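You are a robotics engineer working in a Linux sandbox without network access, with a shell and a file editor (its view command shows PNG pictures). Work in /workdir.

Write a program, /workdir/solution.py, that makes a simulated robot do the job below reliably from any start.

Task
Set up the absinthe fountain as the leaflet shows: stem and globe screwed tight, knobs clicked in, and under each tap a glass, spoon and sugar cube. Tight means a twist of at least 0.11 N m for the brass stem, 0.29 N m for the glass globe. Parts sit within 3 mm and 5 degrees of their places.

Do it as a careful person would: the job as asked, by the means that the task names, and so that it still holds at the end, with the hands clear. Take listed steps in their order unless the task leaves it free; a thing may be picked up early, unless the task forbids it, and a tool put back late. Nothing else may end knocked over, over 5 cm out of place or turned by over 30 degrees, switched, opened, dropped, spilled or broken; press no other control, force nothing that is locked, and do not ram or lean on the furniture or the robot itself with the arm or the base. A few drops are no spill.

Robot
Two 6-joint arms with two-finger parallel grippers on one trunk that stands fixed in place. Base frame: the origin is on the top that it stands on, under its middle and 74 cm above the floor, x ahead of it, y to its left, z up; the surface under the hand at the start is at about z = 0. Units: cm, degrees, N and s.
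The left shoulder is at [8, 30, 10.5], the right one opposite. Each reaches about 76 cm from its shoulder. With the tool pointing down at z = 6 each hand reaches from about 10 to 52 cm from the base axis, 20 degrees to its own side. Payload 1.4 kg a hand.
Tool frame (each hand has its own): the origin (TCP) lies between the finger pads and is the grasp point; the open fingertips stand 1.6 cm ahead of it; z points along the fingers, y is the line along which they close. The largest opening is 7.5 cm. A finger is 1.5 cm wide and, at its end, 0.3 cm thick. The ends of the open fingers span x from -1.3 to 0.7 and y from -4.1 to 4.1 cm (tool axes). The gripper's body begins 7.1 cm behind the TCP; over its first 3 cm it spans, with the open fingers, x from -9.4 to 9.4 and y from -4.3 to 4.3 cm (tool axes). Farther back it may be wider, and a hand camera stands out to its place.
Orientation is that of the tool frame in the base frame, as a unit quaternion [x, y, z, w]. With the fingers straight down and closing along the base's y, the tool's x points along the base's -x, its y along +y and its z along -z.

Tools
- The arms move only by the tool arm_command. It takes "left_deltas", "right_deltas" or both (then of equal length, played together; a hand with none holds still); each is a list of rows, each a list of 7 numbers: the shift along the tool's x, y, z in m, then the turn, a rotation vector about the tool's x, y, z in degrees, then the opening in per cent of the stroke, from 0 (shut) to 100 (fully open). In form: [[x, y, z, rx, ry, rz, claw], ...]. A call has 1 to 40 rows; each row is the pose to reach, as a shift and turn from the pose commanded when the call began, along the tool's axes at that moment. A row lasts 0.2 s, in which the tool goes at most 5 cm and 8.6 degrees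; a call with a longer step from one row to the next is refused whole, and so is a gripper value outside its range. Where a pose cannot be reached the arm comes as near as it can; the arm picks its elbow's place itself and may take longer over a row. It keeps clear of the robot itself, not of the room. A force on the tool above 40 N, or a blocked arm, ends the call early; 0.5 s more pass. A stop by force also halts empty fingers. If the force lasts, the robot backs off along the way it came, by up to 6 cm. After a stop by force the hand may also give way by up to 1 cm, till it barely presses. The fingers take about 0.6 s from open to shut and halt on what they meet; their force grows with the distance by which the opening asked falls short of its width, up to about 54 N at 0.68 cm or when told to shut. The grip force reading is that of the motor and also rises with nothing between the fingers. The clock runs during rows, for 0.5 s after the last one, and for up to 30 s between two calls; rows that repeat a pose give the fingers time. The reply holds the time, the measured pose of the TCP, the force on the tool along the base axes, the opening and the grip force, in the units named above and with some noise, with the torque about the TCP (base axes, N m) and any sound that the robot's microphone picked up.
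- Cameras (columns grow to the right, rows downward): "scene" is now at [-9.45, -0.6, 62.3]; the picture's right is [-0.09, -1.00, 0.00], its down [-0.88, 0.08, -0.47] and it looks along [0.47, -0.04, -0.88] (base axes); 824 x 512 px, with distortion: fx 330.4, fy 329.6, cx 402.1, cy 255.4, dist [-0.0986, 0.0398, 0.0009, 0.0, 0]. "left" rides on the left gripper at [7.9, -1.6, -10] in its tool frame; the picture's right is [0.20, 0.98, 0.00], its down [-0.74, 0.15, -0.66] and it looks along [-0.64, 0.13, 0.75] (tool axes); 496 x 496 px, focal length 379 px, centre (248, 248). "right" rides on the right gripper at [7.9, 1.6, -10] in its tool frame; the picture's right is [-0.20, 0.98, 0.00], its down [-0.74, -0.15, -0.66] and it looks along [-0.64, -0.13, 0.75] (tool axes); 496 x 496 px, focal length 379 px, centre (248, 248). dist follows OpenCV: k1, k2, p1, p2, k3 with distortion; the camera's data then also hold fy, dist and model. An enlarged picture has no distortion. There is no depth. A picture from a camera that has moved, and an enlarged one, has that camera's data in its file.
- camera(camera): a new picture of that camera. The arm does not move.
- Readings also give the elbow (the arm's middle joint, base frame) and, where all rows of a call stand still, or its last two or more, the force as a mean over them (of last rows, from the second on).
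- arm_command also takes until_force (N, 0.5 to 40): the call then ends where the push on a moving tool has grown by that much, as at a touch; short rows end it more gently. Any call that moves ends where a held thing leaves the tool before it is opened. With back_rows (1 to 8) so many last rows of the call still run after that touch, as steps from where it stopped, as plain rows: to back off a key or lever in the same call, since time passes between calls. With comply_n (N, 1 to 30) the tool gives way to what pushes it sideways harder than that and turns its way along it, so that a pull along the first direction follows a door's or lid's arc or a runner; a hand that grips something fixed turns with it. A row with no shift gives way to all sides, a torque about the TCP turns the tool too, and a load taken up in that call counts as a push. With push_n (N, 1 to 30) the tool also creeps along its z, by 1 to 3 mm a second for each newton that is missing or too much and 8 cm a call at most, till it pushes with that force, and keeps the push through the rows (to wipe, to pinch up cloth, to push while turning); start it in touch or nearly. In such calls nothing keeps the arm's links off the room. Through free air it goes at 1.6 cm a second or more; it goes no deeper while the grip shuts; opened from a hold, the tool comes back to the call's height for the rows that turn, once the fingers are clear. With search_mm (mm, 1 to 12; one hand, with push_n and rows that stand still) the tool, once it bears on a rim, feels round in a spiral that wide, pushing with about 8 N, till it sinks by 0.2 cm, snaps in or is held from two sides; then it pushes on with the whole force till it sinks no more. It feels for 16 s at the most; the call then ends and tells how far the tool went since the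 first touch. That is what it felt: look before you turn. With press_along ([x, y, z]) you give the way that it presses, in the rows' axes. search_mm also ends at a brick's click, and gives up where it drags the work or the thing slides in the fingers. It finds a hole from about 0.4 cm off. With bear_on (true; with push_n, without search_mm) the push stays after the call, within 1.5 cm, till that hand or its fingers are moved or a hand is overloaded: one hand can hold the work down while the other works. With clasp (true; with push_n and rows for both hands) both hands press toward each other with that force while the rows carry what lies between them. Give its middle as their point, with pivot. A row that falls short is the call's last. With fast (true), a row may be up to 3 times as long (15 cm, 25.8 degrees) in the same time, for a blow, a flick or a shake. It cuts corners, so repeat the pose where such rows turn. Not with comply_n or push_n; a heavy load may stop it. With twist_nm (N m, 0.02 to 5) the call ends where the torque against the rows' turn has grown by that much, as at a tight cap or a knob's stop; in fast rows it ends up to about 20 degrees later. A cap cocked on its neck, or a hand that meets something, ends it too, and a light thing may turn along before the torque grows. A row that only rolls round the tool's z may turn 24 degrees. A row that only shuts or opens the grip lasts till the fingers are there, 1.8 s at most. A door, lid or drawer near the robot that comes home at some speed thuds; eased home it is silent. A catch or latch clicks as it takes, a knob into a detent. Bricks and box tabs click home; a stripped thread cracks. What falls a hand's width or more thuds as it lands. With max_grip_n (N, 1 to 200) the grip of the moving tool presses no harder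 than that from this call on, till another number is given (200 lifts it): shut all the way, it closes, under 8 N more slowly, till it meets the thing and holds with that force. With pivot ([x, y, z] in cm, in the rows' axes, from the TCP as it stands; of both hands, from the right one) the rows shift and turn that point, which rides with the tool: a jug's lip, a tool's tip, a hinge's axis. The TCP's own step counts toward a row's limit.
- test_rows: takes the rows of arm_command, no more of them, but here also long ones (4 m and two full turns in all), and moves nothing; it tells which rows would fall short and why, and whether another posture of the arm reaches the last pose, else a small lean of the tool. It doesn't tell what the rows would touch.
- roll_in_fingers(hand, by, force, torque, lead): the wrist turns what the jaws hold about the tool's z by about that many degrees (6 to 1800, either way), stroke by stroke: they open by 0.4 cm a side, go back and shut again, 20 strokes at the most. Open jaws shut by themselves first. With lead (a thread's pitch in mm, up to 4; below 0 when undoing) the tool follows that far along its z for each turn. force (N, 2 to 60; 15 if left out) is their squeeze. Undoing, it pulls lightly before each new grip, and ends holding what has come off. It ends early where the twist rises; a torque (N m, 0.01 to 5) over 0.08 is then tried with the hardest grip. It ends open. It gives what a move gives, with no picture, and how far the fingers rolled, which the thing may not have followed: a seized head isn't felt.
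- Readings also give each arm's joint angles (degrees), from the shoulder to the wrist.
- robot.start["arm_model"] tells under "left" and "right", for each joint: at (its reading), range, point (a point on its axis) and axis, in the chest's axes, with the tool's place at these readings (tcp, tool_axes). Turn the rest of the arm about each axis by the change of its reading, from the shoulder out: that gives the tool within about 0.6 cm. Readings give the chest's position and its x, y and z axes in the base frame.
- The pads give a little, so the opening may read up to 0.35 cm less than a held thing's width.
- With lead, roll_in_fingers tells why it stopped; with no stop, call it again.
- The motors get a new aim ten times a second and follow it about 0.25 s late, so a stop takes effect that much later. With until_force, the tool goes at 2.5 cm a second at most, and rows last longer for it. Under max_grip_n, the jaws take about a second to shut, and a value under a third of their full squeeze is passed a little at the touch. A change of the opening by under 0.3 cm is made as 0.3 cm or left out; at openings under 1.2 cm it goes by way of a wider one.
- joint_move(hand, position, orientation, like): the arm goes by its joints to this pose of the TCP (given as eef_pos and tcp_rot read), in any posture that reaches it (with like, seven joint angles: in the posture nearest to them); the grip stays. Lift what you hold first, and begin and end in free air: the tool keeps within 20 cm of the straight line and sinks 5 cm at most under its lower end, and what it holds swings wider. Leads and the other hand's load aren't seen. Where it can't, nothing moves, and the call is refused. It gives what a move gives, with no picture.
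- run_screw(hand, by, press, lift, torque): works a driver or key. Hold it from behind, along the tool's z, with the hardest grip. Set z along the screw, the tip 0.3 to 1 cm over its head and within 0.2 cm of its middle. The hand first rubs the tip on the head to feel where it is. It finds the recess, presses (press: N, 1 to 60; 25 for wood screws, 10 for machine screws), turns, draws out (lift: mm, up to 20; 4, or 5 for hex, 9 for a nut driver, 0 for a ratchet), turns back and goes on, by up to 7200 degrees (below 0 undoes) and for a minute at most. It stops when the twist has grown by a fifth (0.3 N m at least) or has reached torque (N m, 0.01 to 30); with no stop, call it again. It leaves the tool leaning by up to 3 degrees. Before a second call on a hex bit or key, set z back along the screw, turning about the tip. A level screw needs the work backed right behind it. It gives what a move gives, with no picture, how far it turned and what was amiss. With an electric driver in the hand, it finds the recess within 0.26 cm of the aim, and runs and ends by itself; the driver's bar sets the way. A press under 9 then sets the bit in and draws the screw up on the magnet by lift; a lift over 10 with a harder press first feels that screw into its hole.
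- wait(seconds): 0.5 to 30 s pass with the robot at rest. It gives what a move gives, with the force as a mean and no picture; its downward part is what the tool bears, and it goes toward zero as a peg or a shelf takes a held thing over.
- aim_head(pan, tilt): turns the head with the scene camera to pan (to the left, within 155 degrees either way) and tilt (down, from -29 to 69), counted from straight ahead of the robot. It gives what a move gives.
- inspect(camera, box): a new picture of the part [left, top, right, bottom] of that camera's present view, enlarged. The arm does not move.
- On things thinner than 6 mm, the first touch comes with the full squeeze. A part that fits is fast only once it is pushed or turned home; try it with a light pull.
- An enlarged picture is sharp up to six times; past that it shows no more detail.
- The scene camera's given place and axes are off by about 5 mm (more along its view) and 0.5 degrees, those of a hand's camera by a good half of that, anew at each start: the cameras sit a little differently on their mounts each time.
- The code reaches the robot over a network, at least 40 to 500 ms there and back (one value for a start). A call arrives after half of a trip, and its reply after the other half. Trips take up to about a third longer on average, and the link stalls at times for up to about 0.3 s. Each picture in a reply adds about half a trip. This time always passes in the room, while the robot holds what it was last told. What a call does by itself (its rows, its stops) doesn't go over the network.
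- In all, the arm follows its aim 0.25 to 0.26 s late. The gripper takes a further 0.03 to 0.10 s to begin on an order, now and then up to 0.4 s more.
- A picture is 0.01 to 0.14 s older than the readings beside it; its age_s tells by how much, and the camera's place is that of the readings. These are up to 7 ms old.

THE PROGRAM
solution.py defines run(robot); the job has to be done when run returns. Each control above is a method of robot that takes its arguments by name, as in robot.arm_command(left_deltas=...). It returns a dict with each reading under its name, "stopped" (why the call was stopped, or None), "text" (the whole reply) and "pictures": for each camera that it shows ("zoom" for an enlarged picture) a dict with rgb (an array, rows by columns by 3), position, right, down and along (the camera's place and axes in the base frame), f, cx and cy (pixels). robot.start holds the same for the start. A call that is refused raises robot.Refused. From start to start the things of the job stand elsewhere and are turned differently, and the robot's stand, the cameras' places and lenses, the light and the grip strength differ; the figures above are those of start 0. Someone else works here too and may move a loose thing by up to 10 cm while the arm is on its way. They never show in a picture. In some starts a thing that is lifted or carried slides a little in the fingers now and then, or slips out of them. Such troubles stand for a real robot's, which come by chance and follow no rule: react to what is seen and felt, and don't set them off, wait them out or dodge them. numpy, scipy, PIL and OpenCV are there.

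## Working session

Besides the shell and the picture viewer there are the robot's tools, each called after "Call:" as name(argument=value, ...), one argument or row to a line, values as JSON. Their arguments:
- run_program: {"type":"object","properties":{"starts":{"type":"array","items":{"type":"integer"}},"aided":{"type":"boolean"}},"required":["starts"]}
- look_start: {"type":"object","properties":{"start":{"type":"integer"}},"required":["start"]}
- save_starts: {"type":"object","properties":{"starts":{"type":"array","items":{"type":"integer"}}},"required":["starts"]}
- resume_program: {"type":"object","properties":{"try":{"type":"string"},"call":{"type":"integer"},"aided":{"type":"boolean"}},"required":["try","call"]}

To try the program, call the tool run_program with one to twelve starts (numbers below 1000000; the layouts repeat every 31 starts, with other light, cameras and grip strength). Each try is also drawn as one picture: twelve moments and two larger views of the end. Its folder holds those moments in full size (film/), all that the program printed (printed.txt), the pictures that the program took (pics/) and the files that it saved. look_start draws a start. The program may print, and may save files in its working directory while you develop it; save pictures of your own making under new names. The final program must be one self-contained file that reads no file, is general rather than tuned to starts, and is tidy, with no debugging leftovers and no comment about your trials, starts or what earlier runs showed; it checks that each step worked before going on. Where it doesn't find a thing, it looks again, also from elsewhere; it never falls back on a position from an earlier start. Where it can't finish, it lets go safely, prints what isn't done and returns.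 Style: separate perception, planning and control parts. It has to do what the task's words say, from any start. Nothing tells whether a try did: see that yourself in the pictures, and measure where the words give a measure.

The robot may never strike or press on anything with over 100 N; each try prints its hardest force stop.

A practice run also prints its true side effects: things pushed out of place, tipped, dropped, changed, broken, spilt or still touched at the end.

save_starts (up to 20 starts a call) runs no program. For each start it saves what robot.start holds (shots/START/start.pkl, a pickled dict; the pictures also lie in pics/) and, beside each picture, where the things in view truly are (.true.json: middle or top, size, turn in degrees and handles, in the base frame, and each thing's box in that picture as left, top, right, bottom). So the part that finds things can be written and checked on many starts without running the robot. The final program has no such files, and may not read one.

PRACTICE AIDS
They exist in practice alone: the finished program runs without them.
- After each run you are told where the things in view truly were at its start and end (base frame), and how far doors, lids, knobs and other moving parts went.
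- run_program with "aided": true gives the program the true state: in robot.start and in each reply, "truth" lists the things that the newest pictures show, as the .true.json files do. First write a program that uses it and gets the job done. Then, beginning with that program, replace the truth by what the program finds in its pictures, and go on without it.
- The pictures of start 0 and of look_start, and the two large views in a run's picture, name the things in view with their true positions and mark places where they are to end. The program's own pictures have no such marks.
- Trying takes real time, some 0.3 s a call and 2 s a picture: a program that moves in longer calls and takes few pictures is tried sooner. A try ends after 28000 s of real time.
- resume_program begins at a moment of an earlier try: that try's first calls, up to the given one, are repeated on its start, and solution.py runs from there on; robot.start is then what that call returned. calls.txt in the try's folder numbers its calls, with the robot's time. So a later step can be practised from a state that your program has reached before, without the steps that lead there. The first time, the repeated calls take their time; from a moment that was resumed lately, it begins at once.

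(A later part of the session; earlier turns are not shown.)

```bash
cd /workdir && cat src/30_vision.py src/35_search.py
```

```text
# ------------------------------------------------------------------------------------------------
# Perception: fitting outlines to pictures
# ------------------------------------------------------------------------------------------------

def scatter(spread, at=np.eye(4)):
    """Covariance of a pose from spreads (cm, then degrees) along and about the axes of `at`."""
    spread = np.repeat(spread, 3) if len(spread) == 2 else np.array(spread, float)
    R = at[:3, :3]
    carry = np.block([[R, np.cross(at[:3, 3], R.T).T], [0 * R, R]])
    carry = carry * np.maximum(spread * np.repeat([1, np.pi / 180], 3), 1e-5)
    return carry @ carry.T


class Frame:
    """A pose relative to a parent frame. With a spread (cm and degrees) a fit may change it."""

    def __init__(self, pose=np.eye(4), spread=None, parent=None):
        self.parent = parent
        self.reset(pose, spread)

    def reset(self, pose=None, spread=None):
        self.pose = self.expected = self.pose if pose is None else pose
        self.posterior = self.covariance = scatter(spread) if np.ndim(spread) == 1 else spread

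    @property
    def world(self):
        return self.pose if self.parent is None else self.parent.world @ self.pose

    def rides_on(self, frame):
        return self is frame or (self.parent is not None and self.parent.rides_on(frame))

    def chain(self):
        """The frames that a fit may change, from this one up."""
        above = self.parent.chain() if self.parent else []
        return above if self.covariance is None else [self] + above


class Thing:
    """A shape at a frame."""

    def __init__(self, kind, frame, shape=None):
        self.kind, self.frame, self.shape = kind, frame, shape or SHAPES[kind]

    @property
    def pose(self):
        return self.frame.world

    @property
    def position(self):
        return self.frame.world[:3, 3]

    @property
    def middle(self):
        return apply(self.pose, self.shape.bounds.mean(0))

    def corners(self):
        return apply(self.pose, self.shape.corners)

    def holds(self, point):
        return self.shape.distance(apply(inverse(self.pose), point[None]))[0] < 0.3


def level_scatter(thing, spread):
    """Covariance of a thing's pose from spreads along and about the room's axes through its middle."""
    return scatter(spread, inverse(thing.pose) @ shift(*thing.middle))


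def stand(thing, pose, slide, turn):
    """Says that a thing rests at about this pose: it may be off sideways and about the vertical."""
    thing.frame.parent = None
    thing.frame.reset(pose)
    thing.frame.reset(spread=level_scatter(thing, (slide, slide, 0.02, 0.15, 0.15, turn)))


def askew(thing):
    """Covariance of the pose of a thing that may have fallen and lie aslant on something."""
    return level_scatter(thing, (0.4, 0.4, 0.45, 4, 4, 3))


def camera_pose(picture):
    axes = np.column_stack([picture["right"], picture["down"], picture["along"]])
    u, _, v = np.linalg.svd(axes)
    return pose_of(u @ v, picture["position"])


class View:
    """A picture without distortion, taken from a camera frame."""

    def __init__(self, picture, frame, blockers=()):
        self.frame, self.blockers = frame, list(blockers)
        self.rgb = np.ascontiguousarray(picture["rgb"])
        self.f, self.centre = float(picture["f"]), np.array([picture["cx"], picture["cy"]], float)
        self.size = np.array(self.rgb.shape[1::-1])
        self._blurred, self._slopes = {}, {}

    def blurred(self, sigma):
        if sigma not in self._blurred:
            self._blurred[sigma] = cv2.GaussianBlur(self.rgb.astype(np.float32), (0, 0), sigma)
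        return self._blurred[sigma]

    def detach(self):
        """Leaves the view where it is when its camera moves on."""
        self.frame = Frame(self.frame.world, (0.08, 0.15))
        self.blockers = [Thing(thing.kind, Frame(thing.pose), thing.shape) for thing in self.blockers]
        return self

    def project(self, points):
        """Pixels and depths of points."""
        local = apply(inverse(self.frame.world), points)
        depth = local[..., 2]
        return self.f * local[..., :2] / np.maximum(depth, 1e-3)[..., None] + self.centre, depth

    def pixel_rates(self, points):
        """How the pixels of points change as the points move: one 2x3 matrix a point."""
        pixels, depth = self.project(points)
        axes = self.frame.world[:3, :3].T
        rates = self.f * axes[:2] - (pixels - self.centre)[:, :, None] * axes[2]
        return rates / np.maximum(depth, 1e-3)[:, None, None]

    def inside(self, pixels, margin=0):
        return ((pixels > margin) & (pixels < self.size - margin)).all(-1)

    def on_level(self, pixels, height):
        """Where the rays through pixels meet a level plane."""
        T = self.frame.world
        flat = (np.asarray(pixels, float) - self.centre) / self.f
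        rays = np.concatenate([flat, np.ones(flat.shape[:-1] + (1,))], -1) @ T[:3, :3].T
        return T[:3, 3] + rays * (height - T[2, 3]) / np.minimum(rays[..., 2:], -1e-3)

    def sample(self, image, pixels):
        spots = (pixels - 0.5).astype(np.float32)
        return cv2.remap(image, spots[..., 0], spots[..., 1], cv2.INTER_LINEAR,
                         borderMode=cv2.BORDER_REPLICATE)

    def slopes(self, tint, sigma):
        """Gradient of a tint across the picture, squashed to lengths under one."""
        if (tint, sigma) not in self._slopes:
            weights = TINT_TABLE[tint] if TINT_TABLE[tint].any() else np.full(3, 0.33)
            level = np.log(self.blurred(1.0) + 20) @ weights.astype(np.float32)
            slope = np.dstack([cv2.Sobel(level, cv2.CV_32F, *d, scale=1 / 8) for d in ((1, 0), (0, 1))])
            length = np.sqrt((slope * slope).sum(2, keepdims=True))
            slope *= length / (length * length + 0.022 ** 2)
            slope = cv2.GaussianBlur(slope, (0, 0), sigma) * (0.6 + 0.45 * sigma)
            self._slopes[tint, sigma] = slope / np.maximum(1, norm(slope))[..., None]
        return self._slopes[tint, sigma]

    def edge_strength(self, pixels, normals, tints, sigma):
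        """How well the picture shows edges with these outward normals at these pixels."""
        strength = np.zeros(pixels.shape[:-1], np.float32)
        for tint in np.unique(tints):
            chosen = tints == tint
            slope = self.sample(self.slopes(tint, sigma), pixels[:, chosen])
            across = -(slope * normals[..., chosen, :]).sum(-1)
            lengthwise = np.abs(slope[..., 0] * normals[..., chosen, 1]
                                - slope[..., 1] * normals[..., chosen, 0])
            across = across if TINT_TABLE[tint].any() else 0.5 * np.abs(across)
            strength[:, chosen] = np.maximum(across - 0.7 * lengthwise, 0)
        return strength * self.inside(pixels)


def hidden_by(things, points, eye, through_glass=False):
    hidden = np.zeros(len(points), bool)
    for thing in things:
        back = inverse(thing.pose)
        local, local_eye = apply(back, points), apply(back, eye)
        for solid in thing.shape.solids:
            if not (through_glass and solid.clear):
                hidden |= solid.hides(local, local_eye)
    return hidden


class Trace:
    """The visible outline of one thing in one view, and the picture's edges near it."""

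    def __init__(self, view, thing, others, limit=260):
        self.view, self.thing = view, thing
        T, eye = thing.pose, view.frame.world[:3, 3]
        rows = thing.shape.outline(apply(inverse(T), eye))
        pixels, depth = view.project(apply(T, rows[:, :3]))
        whole = max(len(rows), 1)
        rows = rows[view.inside(pixels, 3) & (depth > 2)]
        in_view, probed = len(rows), np.clip(len(rows), 1, 2 * limit)
        rows = rows[np.linspace(0, in_view - 1, min(in_view, probed)).astype(int)]
        rows = rows[~hidden_by([thing], apply(T, rows[:, :3]), eye, True)]
        bare = max(len(rows), 1)
        blockers = [t for t in others if t is not thing] + view.blockers
        rows = rows[~hidden_by(blockers, apply(T, rows[:, :3]), eye)]
        self.visible = in_view / whole * len(rows) / bare
        length = in_view * thing.shape.spacing * len(rows) / probed
        self.usable = len(rows) >= 12 and length > 4.5   # a shorter scrap would fit any edge
        rows = rows[np.linspace(0, len(rows) - 1, min(len(rows), limit)).astype(int)]
        self.local, self.rim = rows[:, :3], rows[:, 10] > 0
        self.tints = np.where(self.rim, rows[:, 9], 0).astype(int)
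        rates = view.pixel_rates(self.points())
        tangent = unit(np.einsum("nij,nj->ni", rates, rows[:, 3:6] @ T[:3, :3].T))
        outward = np.einsum("nij,nj->ni", rates, rows[:, 6:9] @ T[:3, :3].T)
        self.normals = tangent[:, ::-1] * [1, -1]
        self.normals *= np.where((self.normals * outward).sum(1) < 0, -1, 1)[:, None]
        self.scale = view.f / max(norm(self.points().mean(0) - eye), 1) if len(rows) else 1
        self.noise = math.hypot(0.55, 0.018 * self.scale)
        self.support = 0.0

    def __len__(self):
        return len(self.local)

    def points(self):
        return apply(self.thing.pose, self.local)

    def find_edges(self, reach):
        """Notes the four best edges along each normal, within so many pixels."""
        step = max(1.0, reach / 24)
        offsets = np.arange(-math.ceil(reach / step) - 3, math.ceil(reach / step) + 4) * step
        self.anchors = self.view.project(self.points())[0]
        line = self.anchors[:, None] + offsets[:, None] * self.normals[:, None]
        image = self.view.blurred(0.7 if step < 1.5 else 1.5)
        side = (self.normals[:, ::-1] * [1, -1])[:, None] * step
        colours = sum(self.view.sample(image, line + k * side) for k in (-2.5, -1, 1, 2.5)) / 4
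        change = (colours[:, :-2] - colours[:, 2:]) / (cv2.blur(colours, (9, 1))[:, 1:-1] + 20)
        light = change.mean(2, keepdims=True)
        strength = np.sqrt((0.55 * light[..., 0]) ** 2 + ((change - light) ** 2).sum(2))
        tinted = (change * TINT_TABLE[self.tints][:, None]).sum(2)
        strength = strength + 0.8 * np.maximum(tinted, 0)
        a, b, c = strength[:, :-2], strength[:, 1:-1], strength[:, 2:]
        fitting = np.clip(0.45 + 1.6 * tinted[:, 1:-1] / (b + 1e-6), 0.15, 1)
        quality = ((b > a) & (b >= c)) * b * b / (b * b + 0.06 ** 2) * fitting
        quality *= self.view.inside(line[:, 2:-2], 1) * np.sqrt(b / (b.max(1, keepdims=True) + 1e-6))
        where = offsets[2:-2] + step * 0.5 * (a - c) / np.minimum(a - 2 * b + c, -1e-6)
        best = np.argsort(-quality, axis=1)[:, :4]
        self.offsets = np.take_along_axis(where, best, 1)
        self.quality = np.take_along_axis(quality, best, 1)

    def misses(self, width):
        """Distance from each outline point to its edge, and the trust in that edge."""
        moved = ((self.view.project(self.points())[0] - self.anchors) * self.normals).sum(1)
        miss = self.offsets - moved[:, None]
        likely = self.quality * np.exp(-0.5 * (miss / width) ** 2)
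        total = likely.sum(1)
        return (likely * miss).sum(1) / (total + 1e-9), total / (total + 0.12)


class Fit:
    """Moves the free frames of views and things until the outlines lie on the pictures' edges.

    The pairs of view and thing are taken in turn, each searched for only as far as the earlier
    ones leave it uncertain. A pair whose outline the picture does not bear out is left out.
    """

    def __init__(self, pairs, others=(), least_support=0.45):
        self.others = list({id(t): t for t in list(others) + [t for _, t in pairs]}.values())
        frames = [f for view, thing in pairs for f in view.frame.chain() + thing.frame.chain()]
        self.frames = list({id(f): f for f in frames}.values())
        self.prior = np.zeros((6 * len(self.frames),) * 2)
        for i, frame in enumerate(self.frames):
            self.prior[6 * i:6 * i + 6, 6 * i:6 * i + 6] = np.linalg.inv(frame.covariance)
        self.covariance = np.linalg.inv(self.prior)
        self.traces = []
        self.random = np.random.default_rng(0)
        for view, thing in pairs:
            self._take_up(view, thing, least_support)
        self.traces = [Trace(t.view, t.thing, self.others) for t in self.traces]
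        self.traces = [t for t in self.traces if t.usable]
        for trace in self.traces:
            trace.find_edges(4 * trace.noise + 2)
        self._settle(self.traces, (1.6, 1.3, 1.1, 1.1))
        for i, frame in enumerate(self.frames):
            frame.posterior = self.covariance[6 * i:6 * i + 6, 6 * i:6 * i + 6]

    def support(self, thing, view=None):
        """The best share of a thing's outline that a picture bore out."""
        return max([t.support for t in self.traces if t.thing is thing and view in (None, t.view)],
                   default=0.0)

    def _rates(self, trace):
        """How the outline's pixels change with each free frame."""
        points = trace.points()
        pixel = trace.view.pixel_rates(points)
        rates = np.zeros((len(points), 2, 6 * len(self.frames)))
        for sign, owner in ((1, trace.thing.frame), (-1, trace.view.frame)):
            for frame in owner.chain():
                T, i = frame.world, 6 * self.frames.index(frame)
                rates[:, :, i:i + 3] += sign * pixel @ T[:3, :3]
                rates[:, :, i + 3:i + 6] += sign * np.cross((points - T[:3, 3])[:, None], pixel) @ T[:3, :3]
        return rates

    def _move(self, step):
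        for i, frame in enumerate(self.frames):
            frame.pose = frame.pose @ from_twist(step[6 * i:6 * i + 6])

    def _search(self, trace):
        """Tries many poses within the present uncertainty and moves to the best one."""
        pick = np.linspace(0, len(trace) - 1, min(len(trace), 110)).astype(int)
        root = np.linalg.cholesky(self.covariance + 1e-12 * np.eye(len(self.covariance)))
        rates = self._rates(trace)[pick] @ root / math.sqrt(len(pick))
        _, sizes, ways = np.linalg.svd(rates.reshape(-1, len(root)), full_matrices=False)
        used = sizes > 0.8
        if not used.any() or sizes[0] < 1.5 * trace.noise:
            return
        sizes, ways = sizes[used], ways[used]
        moves = (rates @ ways.T * math.sqrt(len(pick))).reshape(-1, len(sizes)).T
        pixels = trace.view.project(trace.points()[pick])[0]
        best, width = np.zeros((1, len(sizes))), np.full(len(sizes), 1.25)
        sigmas = [s for s in (12, 6, 3, 1.5) if s < max(sizes[0] / 2, 2)]
        for sigma in sigmas + sigmas[-1:]:
            count = 1500 if len(best) == 1 and sizes[0] > 6 else 600
            trials = best[np.arange(count) % len(best)]
            trials[len(best):] += width * self.random.normal(size=trials[len(best):].shape)
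            spots = pixels + (trials @ moves).reshape(count, -1, 2)
            score = trace.view.edge_strength(spots, trace.normals[pick], trace.tints[pick], sigma)
            score = score.mean(1) - 0.006 * (trials * trials).sum(1)
            best, width = trials[np.argsort(-score)[:12]], np.minimum(0.8 * sigma / sizes, 0.6)
        self._move(root @ ways.T @ best[0])

    def _settle(self, traces, widths):
        """Least-squares steps with edges trusted within these multiples of their noise."""
        for width in widths:
            matrix = self.prior.copy()
            drift = [to_twist(inverse(f.expected) @ f.pose) for f in self.frames]
            pull = -self.prior @ np.concatenate(drift or [[]])
            for trace in traces:
                miss, trust = trace.misses(trace.noise * (width if trace is traces[-1] else min(width, 2)))
                trace.support = float(trust[trace.rim].mean()) if trace.rim.any() else 0.0
                rates = (self._rates(trace) * trace.normals[:, :, None]).sum(1)
                weight = trust * min(1, 40 / len(trace)) / trace.noise ** 2
                # Light and blur may swell or shrink a silhouette, so its size counts for little.
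                swell = weight * trace.rim / math.sqrt(weight @ trace.rim + (0.8 * trace.noise) ** -2)
                weighted = weight * rates.T - np.outer(swell @ rates, swell)
                matrix += weighted @ rates
                pull += weighted @ miss
            self.covariance = np.linalg.inv(matrix)
            self._move(self.covariance @ pull)

    def _take_up(self, view, thing, least_support):
        before, covariance = [f.pose for f in self.frames], self.covariance
        trace = Trace(view, thing, self.others)
        if trace.usable:
            self._search(trace)
        for widths in ((5, 3.5, 2.5, 2), (2.5, 1.8, 1.4, 1.2, 1.2)):
            trace = Trace(view, thing, self.others)
            if not trace.usable:
                break
            trace.find_edges(2.5 * widths[0] * trace.noise)
            self._settle(self.traces + [trace], widths)
        if trace.usable and trace.support >= least_support:
            self.traces.append(trace)
        else:
            self.covariance = covariance
            for frame, pose in zip(self.frames, before):
                frame.pose = pose


def agreement(views, thing, others):
    """The share of a thing's visible outline that the views bear out, and how much of it is visible."""
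    borne = seen = 0.0
    for view in views:
        trace = Trace(view, thing, others)
        if trace.usable and trace.rim.any():
            trace.find_edges(4 * trace.noise + 2)
            borne += trace.visible * trace.misses(1.2 * trace.noise)[1][trace.rim].mean()
            seen += trace.visible
    return borne / max(seen, 1e-6), seen


def revise(views, thing, others, spread):
    """Tries whether a thing has strayed by about this spread, or by three times as much.

    The farther off a pose is, the better the views must bear it out. Returns the agreement in the end.
    """
    frame = thing.frame
    start, kept = frame.pose, (frame.pose, frame.covariance)
    borne, seen = agreement(views, thing, others)
    merit = borne
    for factor, good_enough in ((1, 0.85), (3, 0.55)):
        if borne < good_enough:
            frame.reset(start)
            for scale in (factor, 0.5):
                frame.reset(spread=spread * scale ** 2)
                Fit([(view, thing) for view in views], others)
            better, shown = agreement(views, thing, others)
            move = to_twist(inverse(start) @ frame.pose)
            doubt = min(0.04 + 0.04 * math.sqrt(move @ np.linalg.solve(spread, move)), max(merit - 0.24, 0.1))
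            sunk = thing.corners()[:, 2].min() < -0.35
            if better - doubt > merit and better > 0.48 and shown > 0.8 * seen and not sunk:
                merit, borne, seen, kept = better - doubt, better, shown, (frame.pose, frame.posterior)
    frame.reset(*kept)
    return borne, seen


# ------------------------------------------------------------------------------------------------
# Perception: searching pictures for things
# ------------------------------------------------------------------------------------------------

def ramp(value, none, full):
    return np.clip((value - none) / (full - none), 0, 1)


def table_colour(view):
    """The table's colour in a view: the middle one of the brownish colours."""
    colours = np.log(view.blurred(0.7)[::4, ::4].reshape(-1, 3) + 8)
    red, yellow = -np.diff(colours).T
    brown = (red > 0.12) & (yellow > 0.1) & (yellow < 2 * red)
    return np.median(colours[brown] if brown.mean() > 0.03 else colours, 0)


def tint_maps(view, table):
    """How much each pixel looks like each tint, "none" being the bare table.

    Colours count from the table's, so that the light and the camera's cast drop out.
    """
    level = np.log(view.blurred(0.7) + 8) - table
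    light, red, yellow = level.mean(2), level[..., 0] - level[..., 1], level[..., 1] - level[..., 2]
    grey = ramp(red, -0.08, -0.16) * ramp(yellow, -0.06, -0.15)
    greenish = ramp(red + 0.15 * light, -0.13, -0.22)
    maps = {"none": ramp(np.abs(red), 0.16, 0.11) * ramp(np.abs(yellow), 0.18, 0.13) * ramp(light, -0.9, -0.6),
            "brass": ramp(yellow - 0.9 * red, 0.16, 0.28) * (1 - greenish),
            "green": greenish * ramp(yellow, -0.09, -0.02),
            "white": grey * ramp(light, -0.1, 0.3),
            "sugar": grey * ramp(light, -0.1, 0.3),
            "steel": grey * ramp(light, -0.3, 0),
            "clear": ramp(red, -0.06, -0.13) * ramp(yellow, 0, -0.08) * ramp(light, 0.7, 0.5),
            "dark": grey * ramp(light, 0.1, -0.15),
            "wood": ramp(yellow, 0.06, 0.13) * ramp(red, -0.03, 0.02) * ramp(yellow, 0.38, 0.28)}
    return np.array([maps[name] for name in TINTS])


def tint_at(maps, tints, pixels):
    columns, rows = np.moveaxis(pixels.astype(int), -1, 0)
    kept_rows, kept_columns = rows.clip(0, maps.shape[1] - 1), columns.clip(0, maps.shape[2] - 1)
    return maps[tints, kept_rows, kept_columns] * (kept_rows == rows) * (kept_columns == columns)


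def grain(kind):
    """The step in which a thing's place is searched for."""
    return 0.8 if kind == "globe" else max(0.45, np.ptp(SHAPES[kind].bounds, axis=0).max() / 32)


@functools.cache
def silhouette(kind, toward_eye):
    """Points just inside and just outside a thing's silhouette as seen from afar, and the tints inside."""
    sight = unit(toward_eye)
    rows = SHAPES[kind].outline(200 * sight)
    rows = rows[rows[:, 10] > 0]
    rows = rows[np.linspace(0, len(rows) - 1, 90).astype(int)]
    across = unit(np.cross(rows[:, 3:6], sight))
    across *= grain(kind) * np.sign((across * rows[:, 6:9]).sum(1, keepdims=True))
    inner, outer = rows[:, :3] - 0.7 * across, rows[:, :3] + 1.1 * across
    bare = ~hidden_by([Thing(kind, Frame())], outer - 50 * sight, 1e4 * sight)
    return np.array([inner[bare], outer[bare]]), rows[bare, 9].astype(int)


def contrasts(view, maps, kind, pose, shifts):
    """How well the colours show a thing's silhouette when it is shifted from a pose by each of the shifts."""
    eye = apply(inverse(pose), view.frame.world[:3, 3] - shifts.mean(0)) - SHAPES[kind].bounds.mean(0)
    probes, tints = silhouette(kind, tuple(np.round(7 * unit(eye))))
    scores, alive = np.zeros(len(shifts)), np.arange(len(shifts))
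    for every in (6, 1):
        pixels = view.project(apply(pose, probes[:, ::every]) + shifts[alive, None, None])[0]
        inner, outer = np.moveaxis(tint_at(maps, tints[::every], pixels), 1, 0)
        scores[alive] = (inner * (1 - 0.9 * outer)).mean(1)
        alive = np.flatnonzero(scores > 0.2)
    return scores


def floor_under(spots, things):
    """The height on which a part would lie at each spot."""
    heights = np.zeros(len(spots))
    for thing in things:
        if thing.kind in FLOORS:
            local = apply(inverse(thing.pose), spots)[:, :2]
            heights[(np.abs(local) < thing.shape.bounds[1, :2]).all(1)] = FLOORS[thing.kind]
    return heights


def sightings(view, maps, kind, attitudes, area, known, count=6):
    """The likeliest poses at which a view may show a thing. The area is given by two corners."""
    shape, step, eye, found = SHAPES[kind], grain(kind), view.frame.world[:3, 3], []
    spots = np.stack(np.meshgrid(*[np.arange(*limits, step) for limits in np.transpose(area)], 0), -1).reshape(-1, 3)
    spots[:, 2] = floor_under(spots, known) if kind in PARTS and kind != "spoon" else 0
    main_tint = np.bincount(silhouette(kind, (3, 3, 6))[1]).argmax()
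    blur = max(0.6, 0.3 * np.median(np.ptp(shape.bounds, axis=0))) * view.f / norm(eye - spots.mean(0))
    nearby = cv2.GaussianBlur(maps[main_tint], (0, 0), blur)[None]
    for attitude in attitudes:
        middles = spots + apply(attitude, shape.bounds.mean(0))
        chosen = np.flatnonzero(tint_at(nearby, 0, view.project(middles)[0]) > 0.1)
        chosen = chosen[~hidden_by(view.blockers, middles[chosen], eye)]
        for thing in known:
            chosen = chosen[thing.shape.distance(apply(inverse(thing.pose), middles[chosen])) > -0.1]
        period = 360 // len(TURNS[kind]) if abs(attitude[2, 2]) > 0.99 else 360
        turn = min(70 * step / norm(apply(attitude, shape.corners)[:, :2]).max(), 20)
        poses = rot_z(np.arange(0, period, turn)) @ attitude
        cells = np.unique(np.round(4 * unit(eye - middles[chosen])), axis=0, return_inverse=True)[1].ravel()
        for cell in np.unique(cells):
            shifts = spots[chosen[cells == cell]]
            scores = np.array([contrasts(view, maps, kind, pose, shifts) for pose in poses])
            for i, j in zip(*np.unravel_index(np.argsort(-scores, axis=None)[:150], scores.shape)):
                if scores[i, j] > 0.25:
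                    found.append((scores[i, j], Thing(kind, Frame(shift(*shifts[j]) @ poses[i]))))
    kept, passed = [], []
    for _, thing in sorted(found, key=lambda item: -item[0]):
        if len(kept) < count and not any(alike(kind, thing.pose, pose, 6 * step, 50) for pose in passed):
            passed.append(thing.pose)
            kept += [] if intrudes(thing, known, 1 + step) else [thing]
    return kept


def intrudes(thing, others, depth):
    """Whether a thing and another would stick into each other, by this depth or with a good part."""
    for other in others:
        apart = norm(other.middle - thing.middle)
        for a, b in ((thing, other), (other, thing)) if apart < 45 else ():
            gaps = b.shape.distance(apply(inverse(b.pose) @ a.pose, a.shape.skin))
            if gaps.min() < -depth or (gaps < -0.1 * depth).mean() > 0.3 or (a.kind == b.kind and apart < 1.4):
                return True
    return False


def misfit(kind, pose, goal):
    """Distance and angle between two poses of a thing, leaving out turns that change nothing."""
    middle = SHAPES[kind].bounds.mean(0)
    if len(TURNS[kind]) > 4:
        angle = lean(inverse(goal) @ pose)
    else:
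        angle = min(gap(pose, goal @ turn)[1] for turn in TURNS[kind])
    return norm(apply(pose, middle) - apply(goal, middle)), angle


def alike(kind, pose, other, distance, angle):
    apart, turned = misfit(kind, pose, other)
    return apart < distance and turned < angle


def likeness(view, maps, thing, others):
    """How well a view shows a thing: by its colours, and by edges all round it with the right tint inside."""
    trace, eye = Trace(view, thing, others), view.frame.world[:3, 3]
    if not trace.usable or trace.visible < 0.4:
        return 0.0
    trace.find_edges(4 * trace.noise + 2)
    points, step = trace.points(), 0.6 * grain(thing.kind)
    pixels, across = view.project(points)[0], max(1.5, step * trace.scale) * trace.normals
    beside = points + step * trace.normals @ view.frame.world[:3, :2].T
    bare = trace.rim & ~hidden_by([thing], beside + 30 * unit(beside - eye), eye)
    tinted = tint_at(maps, trace.tints, pixels - across) * (1 - 0.7 * tint_at(maps, trace.tints, pixels + 1.6 * across))
    scores = trace.misses(1.2 * trace.noise)[1] * (0.25 + 0.75 * tinted)
    sides = np.argsort(np.arctan2(*(pixels - pixels.mean(0))[bare].T))
    if len(sides) < 10:
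        return 0.0
    worst = min(scores[bare][side].mean() for side in np.array_split(sides, 5))
    edges = scores[bare].mean() * (0.7 + 0.3 * min(1, 2.5 * worst)) * min(1, 0.5 + 0.7 * trace.visible)
    return (edges + contrasts(view, maps, thing.kind, thing.pose, np.zeros((1, 3)))[0]) / 2


def turn_over(views, thing, others):
    """Tries each way in which a round thing can rest at about its spot, and keeps the one best borne out."""
    spot, options = thing.middle, [(agreement(views, thing, others)[0], thing.pose)]
    for attitude in RESTS[thing.kind]:
        for pose in rot_z(range(0, 360 if lean(attitude) > 1 else 1, 40)) @ attitude:
            stand(thing, shift(*(spot - apply(pose, thing.shape.bounds.mean(0)))[:2], 0) @ pose, 1, 15)
            Fit([(view, thing) for view in views], others, 0.25)
            options.append((agreement(views, thing, others)[0], thing.pose))
    stand(thing, max(options, key=lambda option: option[0])[1], 0.1, 1)
```

```bash
cd /workdir && cat src/40_arm.py src/45_room.py
```

```text
# ------------------------------------------------------------------------------------------------
# Planning: the arms
# ------------------------------------------------------------------------------------------------

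LOWER = np.array([-140, -88, 28, -88, -88, -118.0])
UPPER = np.array([140, 118, 175, 88, 88, 118.0])
RAISED = np.array([0, -10, 80, 40, 0, 0.0])
PARKED = np.array([0, -24, 76, -14, 0, 0.0])
UPPER_ARM, FOREARM, WRIST = np.array([0, 0, 26.4]), np.array([-6, 0, 24.5]), np.array([0, 0, 7.4])
TOOL = np.array([4.4, 0, 16.63])

# How far an arm's readings may be off: the place and lean of its foot, then its six joints.
ARM_SPREAD = np.array([1.1, 0.7, 0.4, 0.5, 0.7, 0.3, 0.6, 0.6, 0.8, 2.6, 1.9, 2.6])
STIFFNESS = np.array([80, 80, 80, 10, 10, 10.0])   # of the joints, in N m a radian
WEIGHTS = {"stem": 1.7, "glass": 1.1, "crossarm": 1.6, "globe": 2.6}   # in N; the other parts are light
ARM_PLAY = np.diag(np.square([0.08] * 3 + [math.radians(0.25)] * 3))


def link_frames(foot, q):
    """The frames of the six links and of the tool, for any number of postures."""
    q = np.moveaxis(np.asarray(q, float), -1, 0)
    joints = [rot_z(q[0]), shift(2, 0, 0) @ rot_y(q[1]), shift(*UPPER_ARM) @ rot_y(q[2]),
              shift(*FOREARM) @ rot_y(q[3]), shift(*WRIST) @ rot_x(q[4]), rot_z(q[5]), shift(*TOOL)]
    return list(itertools.accumulate(joints, np.matmul, initial=foot))[1:]


def joint_angles(T):
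    """The postures that put the tool at poses given from the arm's foot, or as near as the arm gets."""
    wrist = T[..., :3, 3] - T[..., :3, :3] @ TOOL
    swing = np.degrees(np.arctan2(wrist[..., 1], wrist[..., 0]))
    M = rot_z(-swing) @ T
    pitch = (np.arctan2(M[..., 0, 2], M[..., 2, 2]) + 1) % (2 * np.pi) - 1
    ahead, high = norm(wrist[..., :2]) - 2 - WRIST[2] * np.sin(pitch), wrist[..., 2] - WRIST[2] * np.cos(pitch)
    a, b = norm(UPPER_ARM), norm(FOREARM)
    bend = np.arccos(np.clip((ahead ** 2 + high ** 2 - a * a - b * b) / (2 * a * b), -1, 1))
    shoulder = np.arctan2(ahead, high) - np.arctan2(b * np.sin(bend), a + b * np.cos(bend))
    elbow = bend + math.atan2(-FOREARM[0], FOREARM[2])
    rest = [shoulder, elbow, pitch - shoulder - elbow, -np.arcsin(np.clip(M[..., 1, 2], -1, 1)),
            np.arctan2(M[..., 1, 0], M[..., 1, 1])]
    return np.stack([swing] + [np.degrees(angle) for angle in rest], -1)


def joint_room(q):
    return np.minimum(q - LOWER, UPPER - q).min(-1)


class Arm:
    """One arm: its readings, and what the cameras have shown about where it truly is."""

    def __init__(self, name, side):
        self.name, self.side = name, side
        self.foot = shift(6, 30 * side, 10.5)
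        self.error, self.doubt = np.zeros(len(ARM_SPREAD)), np.diag(ARM_SPREAD ** 2)
        self.slack = np.eye(4)
        self.frame = Frame()
        self.lens = Frame(parent=self.frame)
        self.q = self.reading = self.width = self.aim = None
        self.held = self.grip = self.source = None   # what it holds, how, and where that was taken from
        self.seat = None                             # the held thing's pose in the hand, and its covariance
        self.opening, self.engaged = OPENING, False
        self.snags, self.mishaps = [], []            # postures in which it met something, or anything went wrong
        self.palm = Thing("palm", self.frame, PALM)
        self.pedestal = Thing("pedestal", Frame(self.foot), PEDESTAL)
        self.guard = Thing("guard", Frame(self.foot), GUARD)
        self.lens_mount = Thing("lens mount", self.frame, lens_mount_shape(side))
        self.link_shapes = [Shape().solid(rod(a - 0.7 * r * unit(np.subtract(b, a)),
                                              b + 0.7 * r * unit(np.subtract(b, a)), r))
                            for _, a, b, r in LINKS]

    def read(self, reply):
        self.reading = pose_of(Rotation.from_quat(reply[self.name + "_tcp_rot"]).as_matrix(),
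                               reply[self.name + "_eef_pos"])
        self.width = reply[self.name + "_width"]
        self._update()

    def _update(self):
        self.q = self._posture(self.error)
        self.frame.reset(self.present())

    def _foot_as_read(self, error):
        return self.foot @ from_twist(np.concatenate([error[:3], np.radians(error[3:6])]))

    def _posture(self, error):
        """The true posture behind the present reading, if that has these errors."""
        return joint_angles(inverse(self._foot_as_read(error)) @ self.reading @ self.slack) - error[6:]

    def as_read(self, q):
        """What the tool's pose reads as when the arm truly stands in a posture."""
        return link_frames(self._foot_as_read(self.error), q + self.error[6:])[-1] @ inverse(self.slack)

    def links(self, q):
        return link_frames(self.foot, q)

    def tool(self, q):
        return self.links(q)[-1]

    def present(self):
        return self.tool(self.q)

    def solve(self, T):
        return joint_angles(inverse(self.foot) @ T)

    def room(self, q):
        """Degrees left to a joint's limit, truly and as read, or till the wrist is over the arm's foot."""
        pitches = np.radians(np.cumsum(q[..., 1:4], -1))
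        links = np.array([UPPER_ARM, FOREARM, WRIST])
        out = 2 + np.sin(pitches) @ links[:, 2] + np.cos(pitches) @ links[:, 0]
        return np.min([joint_room(q), joint_room(self.solve(self.as_read(q))) + 0.5, 2 * (out - 8.5)], 0)

    def _screws(self, q, point):
        """How each joint (rows) shifts a point of the tool, in m, and turns the tool."""
        frames = self.links(q)
        axes = np.stack([frame[..., :3, k] for frame, k in zip(frames, (2, 1, 1, 1, 0, 2))], -2)
        levers = point[..., None, :] - np.stack([frame[..., :3, 3] for frame in frames[:6]], -2)
        return np.concatenate([np.cross(axes, levers / 100), axes], -1)

    def pressing(self, q, point, down, twist=0):
        """What to command so that the soft joints, held at q, press down on a point and twist clockwise."""
        return q - np.degrees(self._screws(q, point) @ [0, 0, down, 0, 0, twist] / STIFFNESS)

    def bearing(self, q):
        """What to command so that the soft joints stand at q under the weight of what the hand holds."""
        if not self.held:
            return q
        middle = apply(self.held.frame.pose, self.held.shape.bounds.mean(0))
        return self.pressing(q, (self.tool(q) @ [*middle, 1])[..., :3], -WEIGHTS.get(self.held.kind, 0))

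    def _sensitivity(self):
        """How the tool's true pose changes with each of the errors."""
        reading, columns = self.as_read(self.q), []
        for nudge in 0.01 * np.eye(len(self.error)):
            error = self.error + nudge
            changed = link_frames(self._foot_as_read(error), self.q + error[6:])[-1] @ inverse(self.slack)
            columns.append(to_twist(inverse(changed) @ reading) / 0.01)
        return np.column_stack(columns)

    def loosen(self):
        """Frees the tool's frame for a fit, as far as it is in doubt."""
        self.slack = np.eye(4)
        self._update()
        J = self._sensitivity()
        self.frame.reset(spread=J @ self.doubt @ J.T + ARM_PLAY)

    def learn(self):
        """Takes what a fit made of the tool's frame into the arm's model; the slack takes the rest."""
        frame = self.frame
        gain = self.doubt @ self._sensitivity().T @ np.linalg.inv(frame.covariance)
        self.error = self.error + gain @ to_twist(inverse(frame.expected) @ frame.pose)
        self.doubt = self.doubt - gain @ (frame.covariance - frame.posterior) @ gain.T
        self.doubt = self.doubt + np.diag((0.02 * ARM_SPREAD) ** 2)
        self.slack = inverse(self.reading) @ self.as_read(self.solve(frame.pose))
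        self._update()

    def fingers(self):
        return Thing("fingers", self.frame, fingers_shape(round(self.width, 1)))

    def _body(self, q, frame):
        frames = self.links(q)
        links = [Thing("link", Frame(frames[link[0]]), shape) for link, shape in zip(LINKS, self.link_shapes)]
        hand = [Thing(part.kind, frame, part.shape) for part in (self.palm, self.lens_mount, self.fingers())]
        return hand + links + [self.pedestal]

    def body(self):
        """The arm as it stands now, as things."""
        return self._body(self.q, self.frame)

    def parked_body(self):
        return self._body(PARKED, Frame(self.tool(PARKED)))


# ------------------------------------------------------------------------------------------------
# Planning: clearance and paths
# ------------------------------------------------------------------------------------------------

TRAVEL_GAP = 1.5     # kept from everything on the way
FAR = 4.0            # clearances are not told apart beyond this
EFFORT = np.array([0.5, 0.5, 0.4, 0.25, 0.2, 0.12])   # cm that a degree of each joint may move the hand
POLE = Thing("pole", Frame(), Shape().solid(rod((0, 0, 0), (0, 0, 3), 6))
             .solid(np.vstack([rod((0, 0, 0), (0, 0, 30), 3.5), rod((-9, 0, 55), (-9, 0, 70), 9)])))


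def fence(x, y):
    return Thing("fence", Frame(), Shape().solid(box_corners(x, y, (-10, 200))))


def flank(y):
    """Room for whatever may stand on the table between these limits: low things in front, a leaflet behind."""
    profile = (14, -10), (14, 10.5), (23, 14), (66, 28), (200, 28), (200, -10)
    return Thing("fence", Frame(), Shape().solid([(x, side, z) for x, z in profile for side in y]))


REACH = np.array([(-3, -105), (71, 105)])        # two corners of the area in which the arms work
UNSEEN = flank((-200, 200))                      # where things may stand that are not found yet
TALL = ("glass", "globe")                        # parts that an arm could knock over
STANDING = Thing("fence", Frame(), Shape().solid(box_corners((14, 200), (-200, 200), (-10, 11.5))))   # room for them


def link_balls():
    rows = []
    for link, a, b, radius in LINKS:
        count = int(norm(np.subtract(b, a)) / radius) + 2
        rows.append((link, np.linspace(a, b, count), np.full(count, radius)))
    return rows


LINK_BALLS = link_balls()


def distances(things, points, radii, floor=0):
    """The least distance from each row of balls to the things and the table."""
    least = np.minimum((points[..., 2] - radii).min(-1) - floor, FAR)
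    low, high = (points - radii[:, None]).min(1) - FAR, (points + radii[:, None]).max(1) + FAR
    for thing in things:
        corners = thing.corners()
        rows = np.flatnonzero(((low < corners.max(0)) & (high > corners.min(0))).all(1))
        if len(rows):
            local = apply(inverse(thing.pose), points[rows])
            outside = np.maximum(np.maximum(thing.shape.bounds[0] - local, local - thing.shape.bounds[1]), 0)
            boxed = norm(outside) - radii
            row, ball = np.nonzero(boxed < least[rows, None].clip(0.01))
            found = thing.shape.distance(local[row, ball]) - radii[ball]
            np.minimum.at(least, rows[row], np.where(outside[row, ball].any(1),
                                                     np.maximum(found, boxed[row, ball]), found))
    return least


class Space:
    """The free space of one arm among things that stand still."""

    def __init__(self, arm, things):
        self.arm, self.things = arm, list(things) + [POLE]
        self.least_room = min(arm.room(arm.q) - 0.5, 0)

    def clearance(self, q, width, load=None):
        """For each posture, the least distance of the arm, at one or more openings, and of a load from anything."""
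        q = np.atleast_2d(q)
        result = np.full(len(q), -9.0)
        good = self.arm.room(q) > self.least_room
        if not good.any():
            return result
        frames = self.arm.links(q[good])
        balls = [finger_balls(each) for each in np.unique(np.round(width, 1))] + [hand_balls(self.arm.side)]
        balls = np.vstack(balls + ([] if load is None else [np.column_stack([load, np.zeros(len(load))])]))
        hand, radii = apply(frames[-1], balls[:, :3]), balls[:, 3]
        links = [apply(frames[link], centres) for link, centres, _ in LINK_BALLS]
        limbs = np.concatenate([links[0][:, 2:]] + links[1:], 1)
        limb_radii = np.concatenate([r for _, _, r in LINK_BALLS])[2:]
        from_shoulder = apply(inverse(frames[1]), hand)
        from_shoulder[..., 2] -= from_shoulder[..., 2].clip(0, UPPER_ARM[2])
        result[good] = np.min([distances(self.things + [self.arm.pedestal, self.arm.guard], hand, radii),
                               distances(self.things, limbs, limb_radii) - 0.5,
                               (norm(from_shoulder) - radii).min(1) - LINKS[0][3]], 0)
        for snag in self.arm.snags:
            result = np.minimum(result, norm((q - snag) * EFFORT) / 2 - 0.3)
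        return result

    def shades(self, q, point, eye):
        """In which postures the arm hides a point from an eye."""
        frames, hand = self.arm.links(q), hand_balls(self.arm.side)
        centres = [apply(frames[-1], hand[:, :3])] + [apply(frames[link], c) for link, c, _ in LINK_BALLS]
        radii = np.concatenate([hand[:, 3]] + [r for _, _, r in LINK_BALLS])
        return (norm(np.cross(np.concatenate(centres, 1) - point, unit(eye - point))) < radii + 0.5).any(1)

    def blinds(self, tools):
        """At which poses of the tool something stands between the hand's camera and its fingertips."""
        sight = np.linspace(self.arm.mount[:3, 3], 0, 12)[1:-2]
        return distances(self.things, apply(tools, sight), np.zeros(len(sight))) < 0.6

    def levelled(self, q, upright):
        """Postures near q in which a way given in the tool frame points straight up."""
        if upright is None:
            return q
        T = self.arm.tool(q)
        way = T[:, :3, :3] @ upright
        turn = unit(np.cross(way, UP)) * np.arccos(way[:, 2:].clip(-1, 1))
        T[:, :3, :3] = Rotation.from_rotvec(turn).as_matrix() @ T[:, :3, :3]
        return self.arm.solve(T)

    def leg(self, a, b, upright):
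        """Postures from a to b, close enough together for a check."""
        share = np.linspace(0, 1, int(np.abs(b - a) @ EFFORT) + 3)[:, None]
        q = a + share * (b - a)
        level = self.levelled(q, upright)
        return level + (1 - share) * (a - level[0]) + share * (b - level[-1])

    def path(self, start, goal, width, load=None, upright=None):
        """Legs of postures that lead from start to goal, or None. Two trees grow till they meet."""
        random, ends = np.random.default_rng(0), np.array([start, goal])
        end_gaps, end_points = self.clearance(ends, width, load).clip(-1), self.arm.tool(ends)[:, :3, 3]

        def stretch(a, b):
            """The free beginning of the leg from a to b, and whether that is all of it."""
            q = self.leg(a, b, upright)
            away = norm(self.arm.tool(q)[:, None, :3, 3] - end_points)
            needed = np.minimum((end_gaps - 0.15 + 0.25 * away).min(1), TRAVEL_GAP)
            free = (self.clearance(q[1:], width, load) >= needed[1:]) & (np.abs(np.diff(q, axis=0)).max(1) < 20)
            return (q, True) if free.all() else (q[:free.argmin() + 1], False)

        def nearest(tree, q):
            return tree[norm((np.array([branch[-1] for branch in tree]) - q) * EFFORT).argmin()]

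        if stretch(start, goal)[1]:
            return [self.leg(start, goal, upright)]
        trees, routes = ([[start]], [[goal]]), []
        for turn in range(900):
            if len(routes) >= (4 if turn < 150 else 1):
                break
            tree, other = trees[turn % 2], trees[1 - turn % 2]
            targets = start + (random.random((12, 1)) * 1.6 - 0.3).clip(0, 1) * (goal - start)
            targets += random.normal(size=(12, 6)) * random.random((12, 1)) * [35, 25, 25, 35, 30, 30]
            targets[:, 1] -= 25 * random.random(12)
            targets = self.levelled(targets.clip(LOWER + 4, UPPER - 4), upright)
            target = targets[(self.clearance(targets, width, load) > TRAVEL_GAP + 1).argmax()]
            branch = nearest(tree, target)
            q, whole = stretch(branch[-1], target)
            if not whole and (len(q) < 5 or not stretch(branch[-1], target := q[len(q) * 2 // 3])[1]):
                continue
            tree.append(branch + [target])
            for facing in (other[0], nearest(other, target)):
                if stretch(target, facing[-1])[1]:
                    routes.append((tree[-1] + facing[::-1])[::-1 if turn % 2 else 1])
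                    break
        for route in routes:
            for i in range(len(route)):
                j = next((j for j in range(len(route) - 1, i + 1, -1) if stretch(route[i], route[j])[1]), i + 1)
                del route[i + 1:j]
        best = min(routes, key=lambda r: (norm(np.diff(r, axis=0) * EFFORT) + 6).sum(), default=None)
        return best and [self.leg(a, b, upright) for a, b in zip(best, best[1:])]
```

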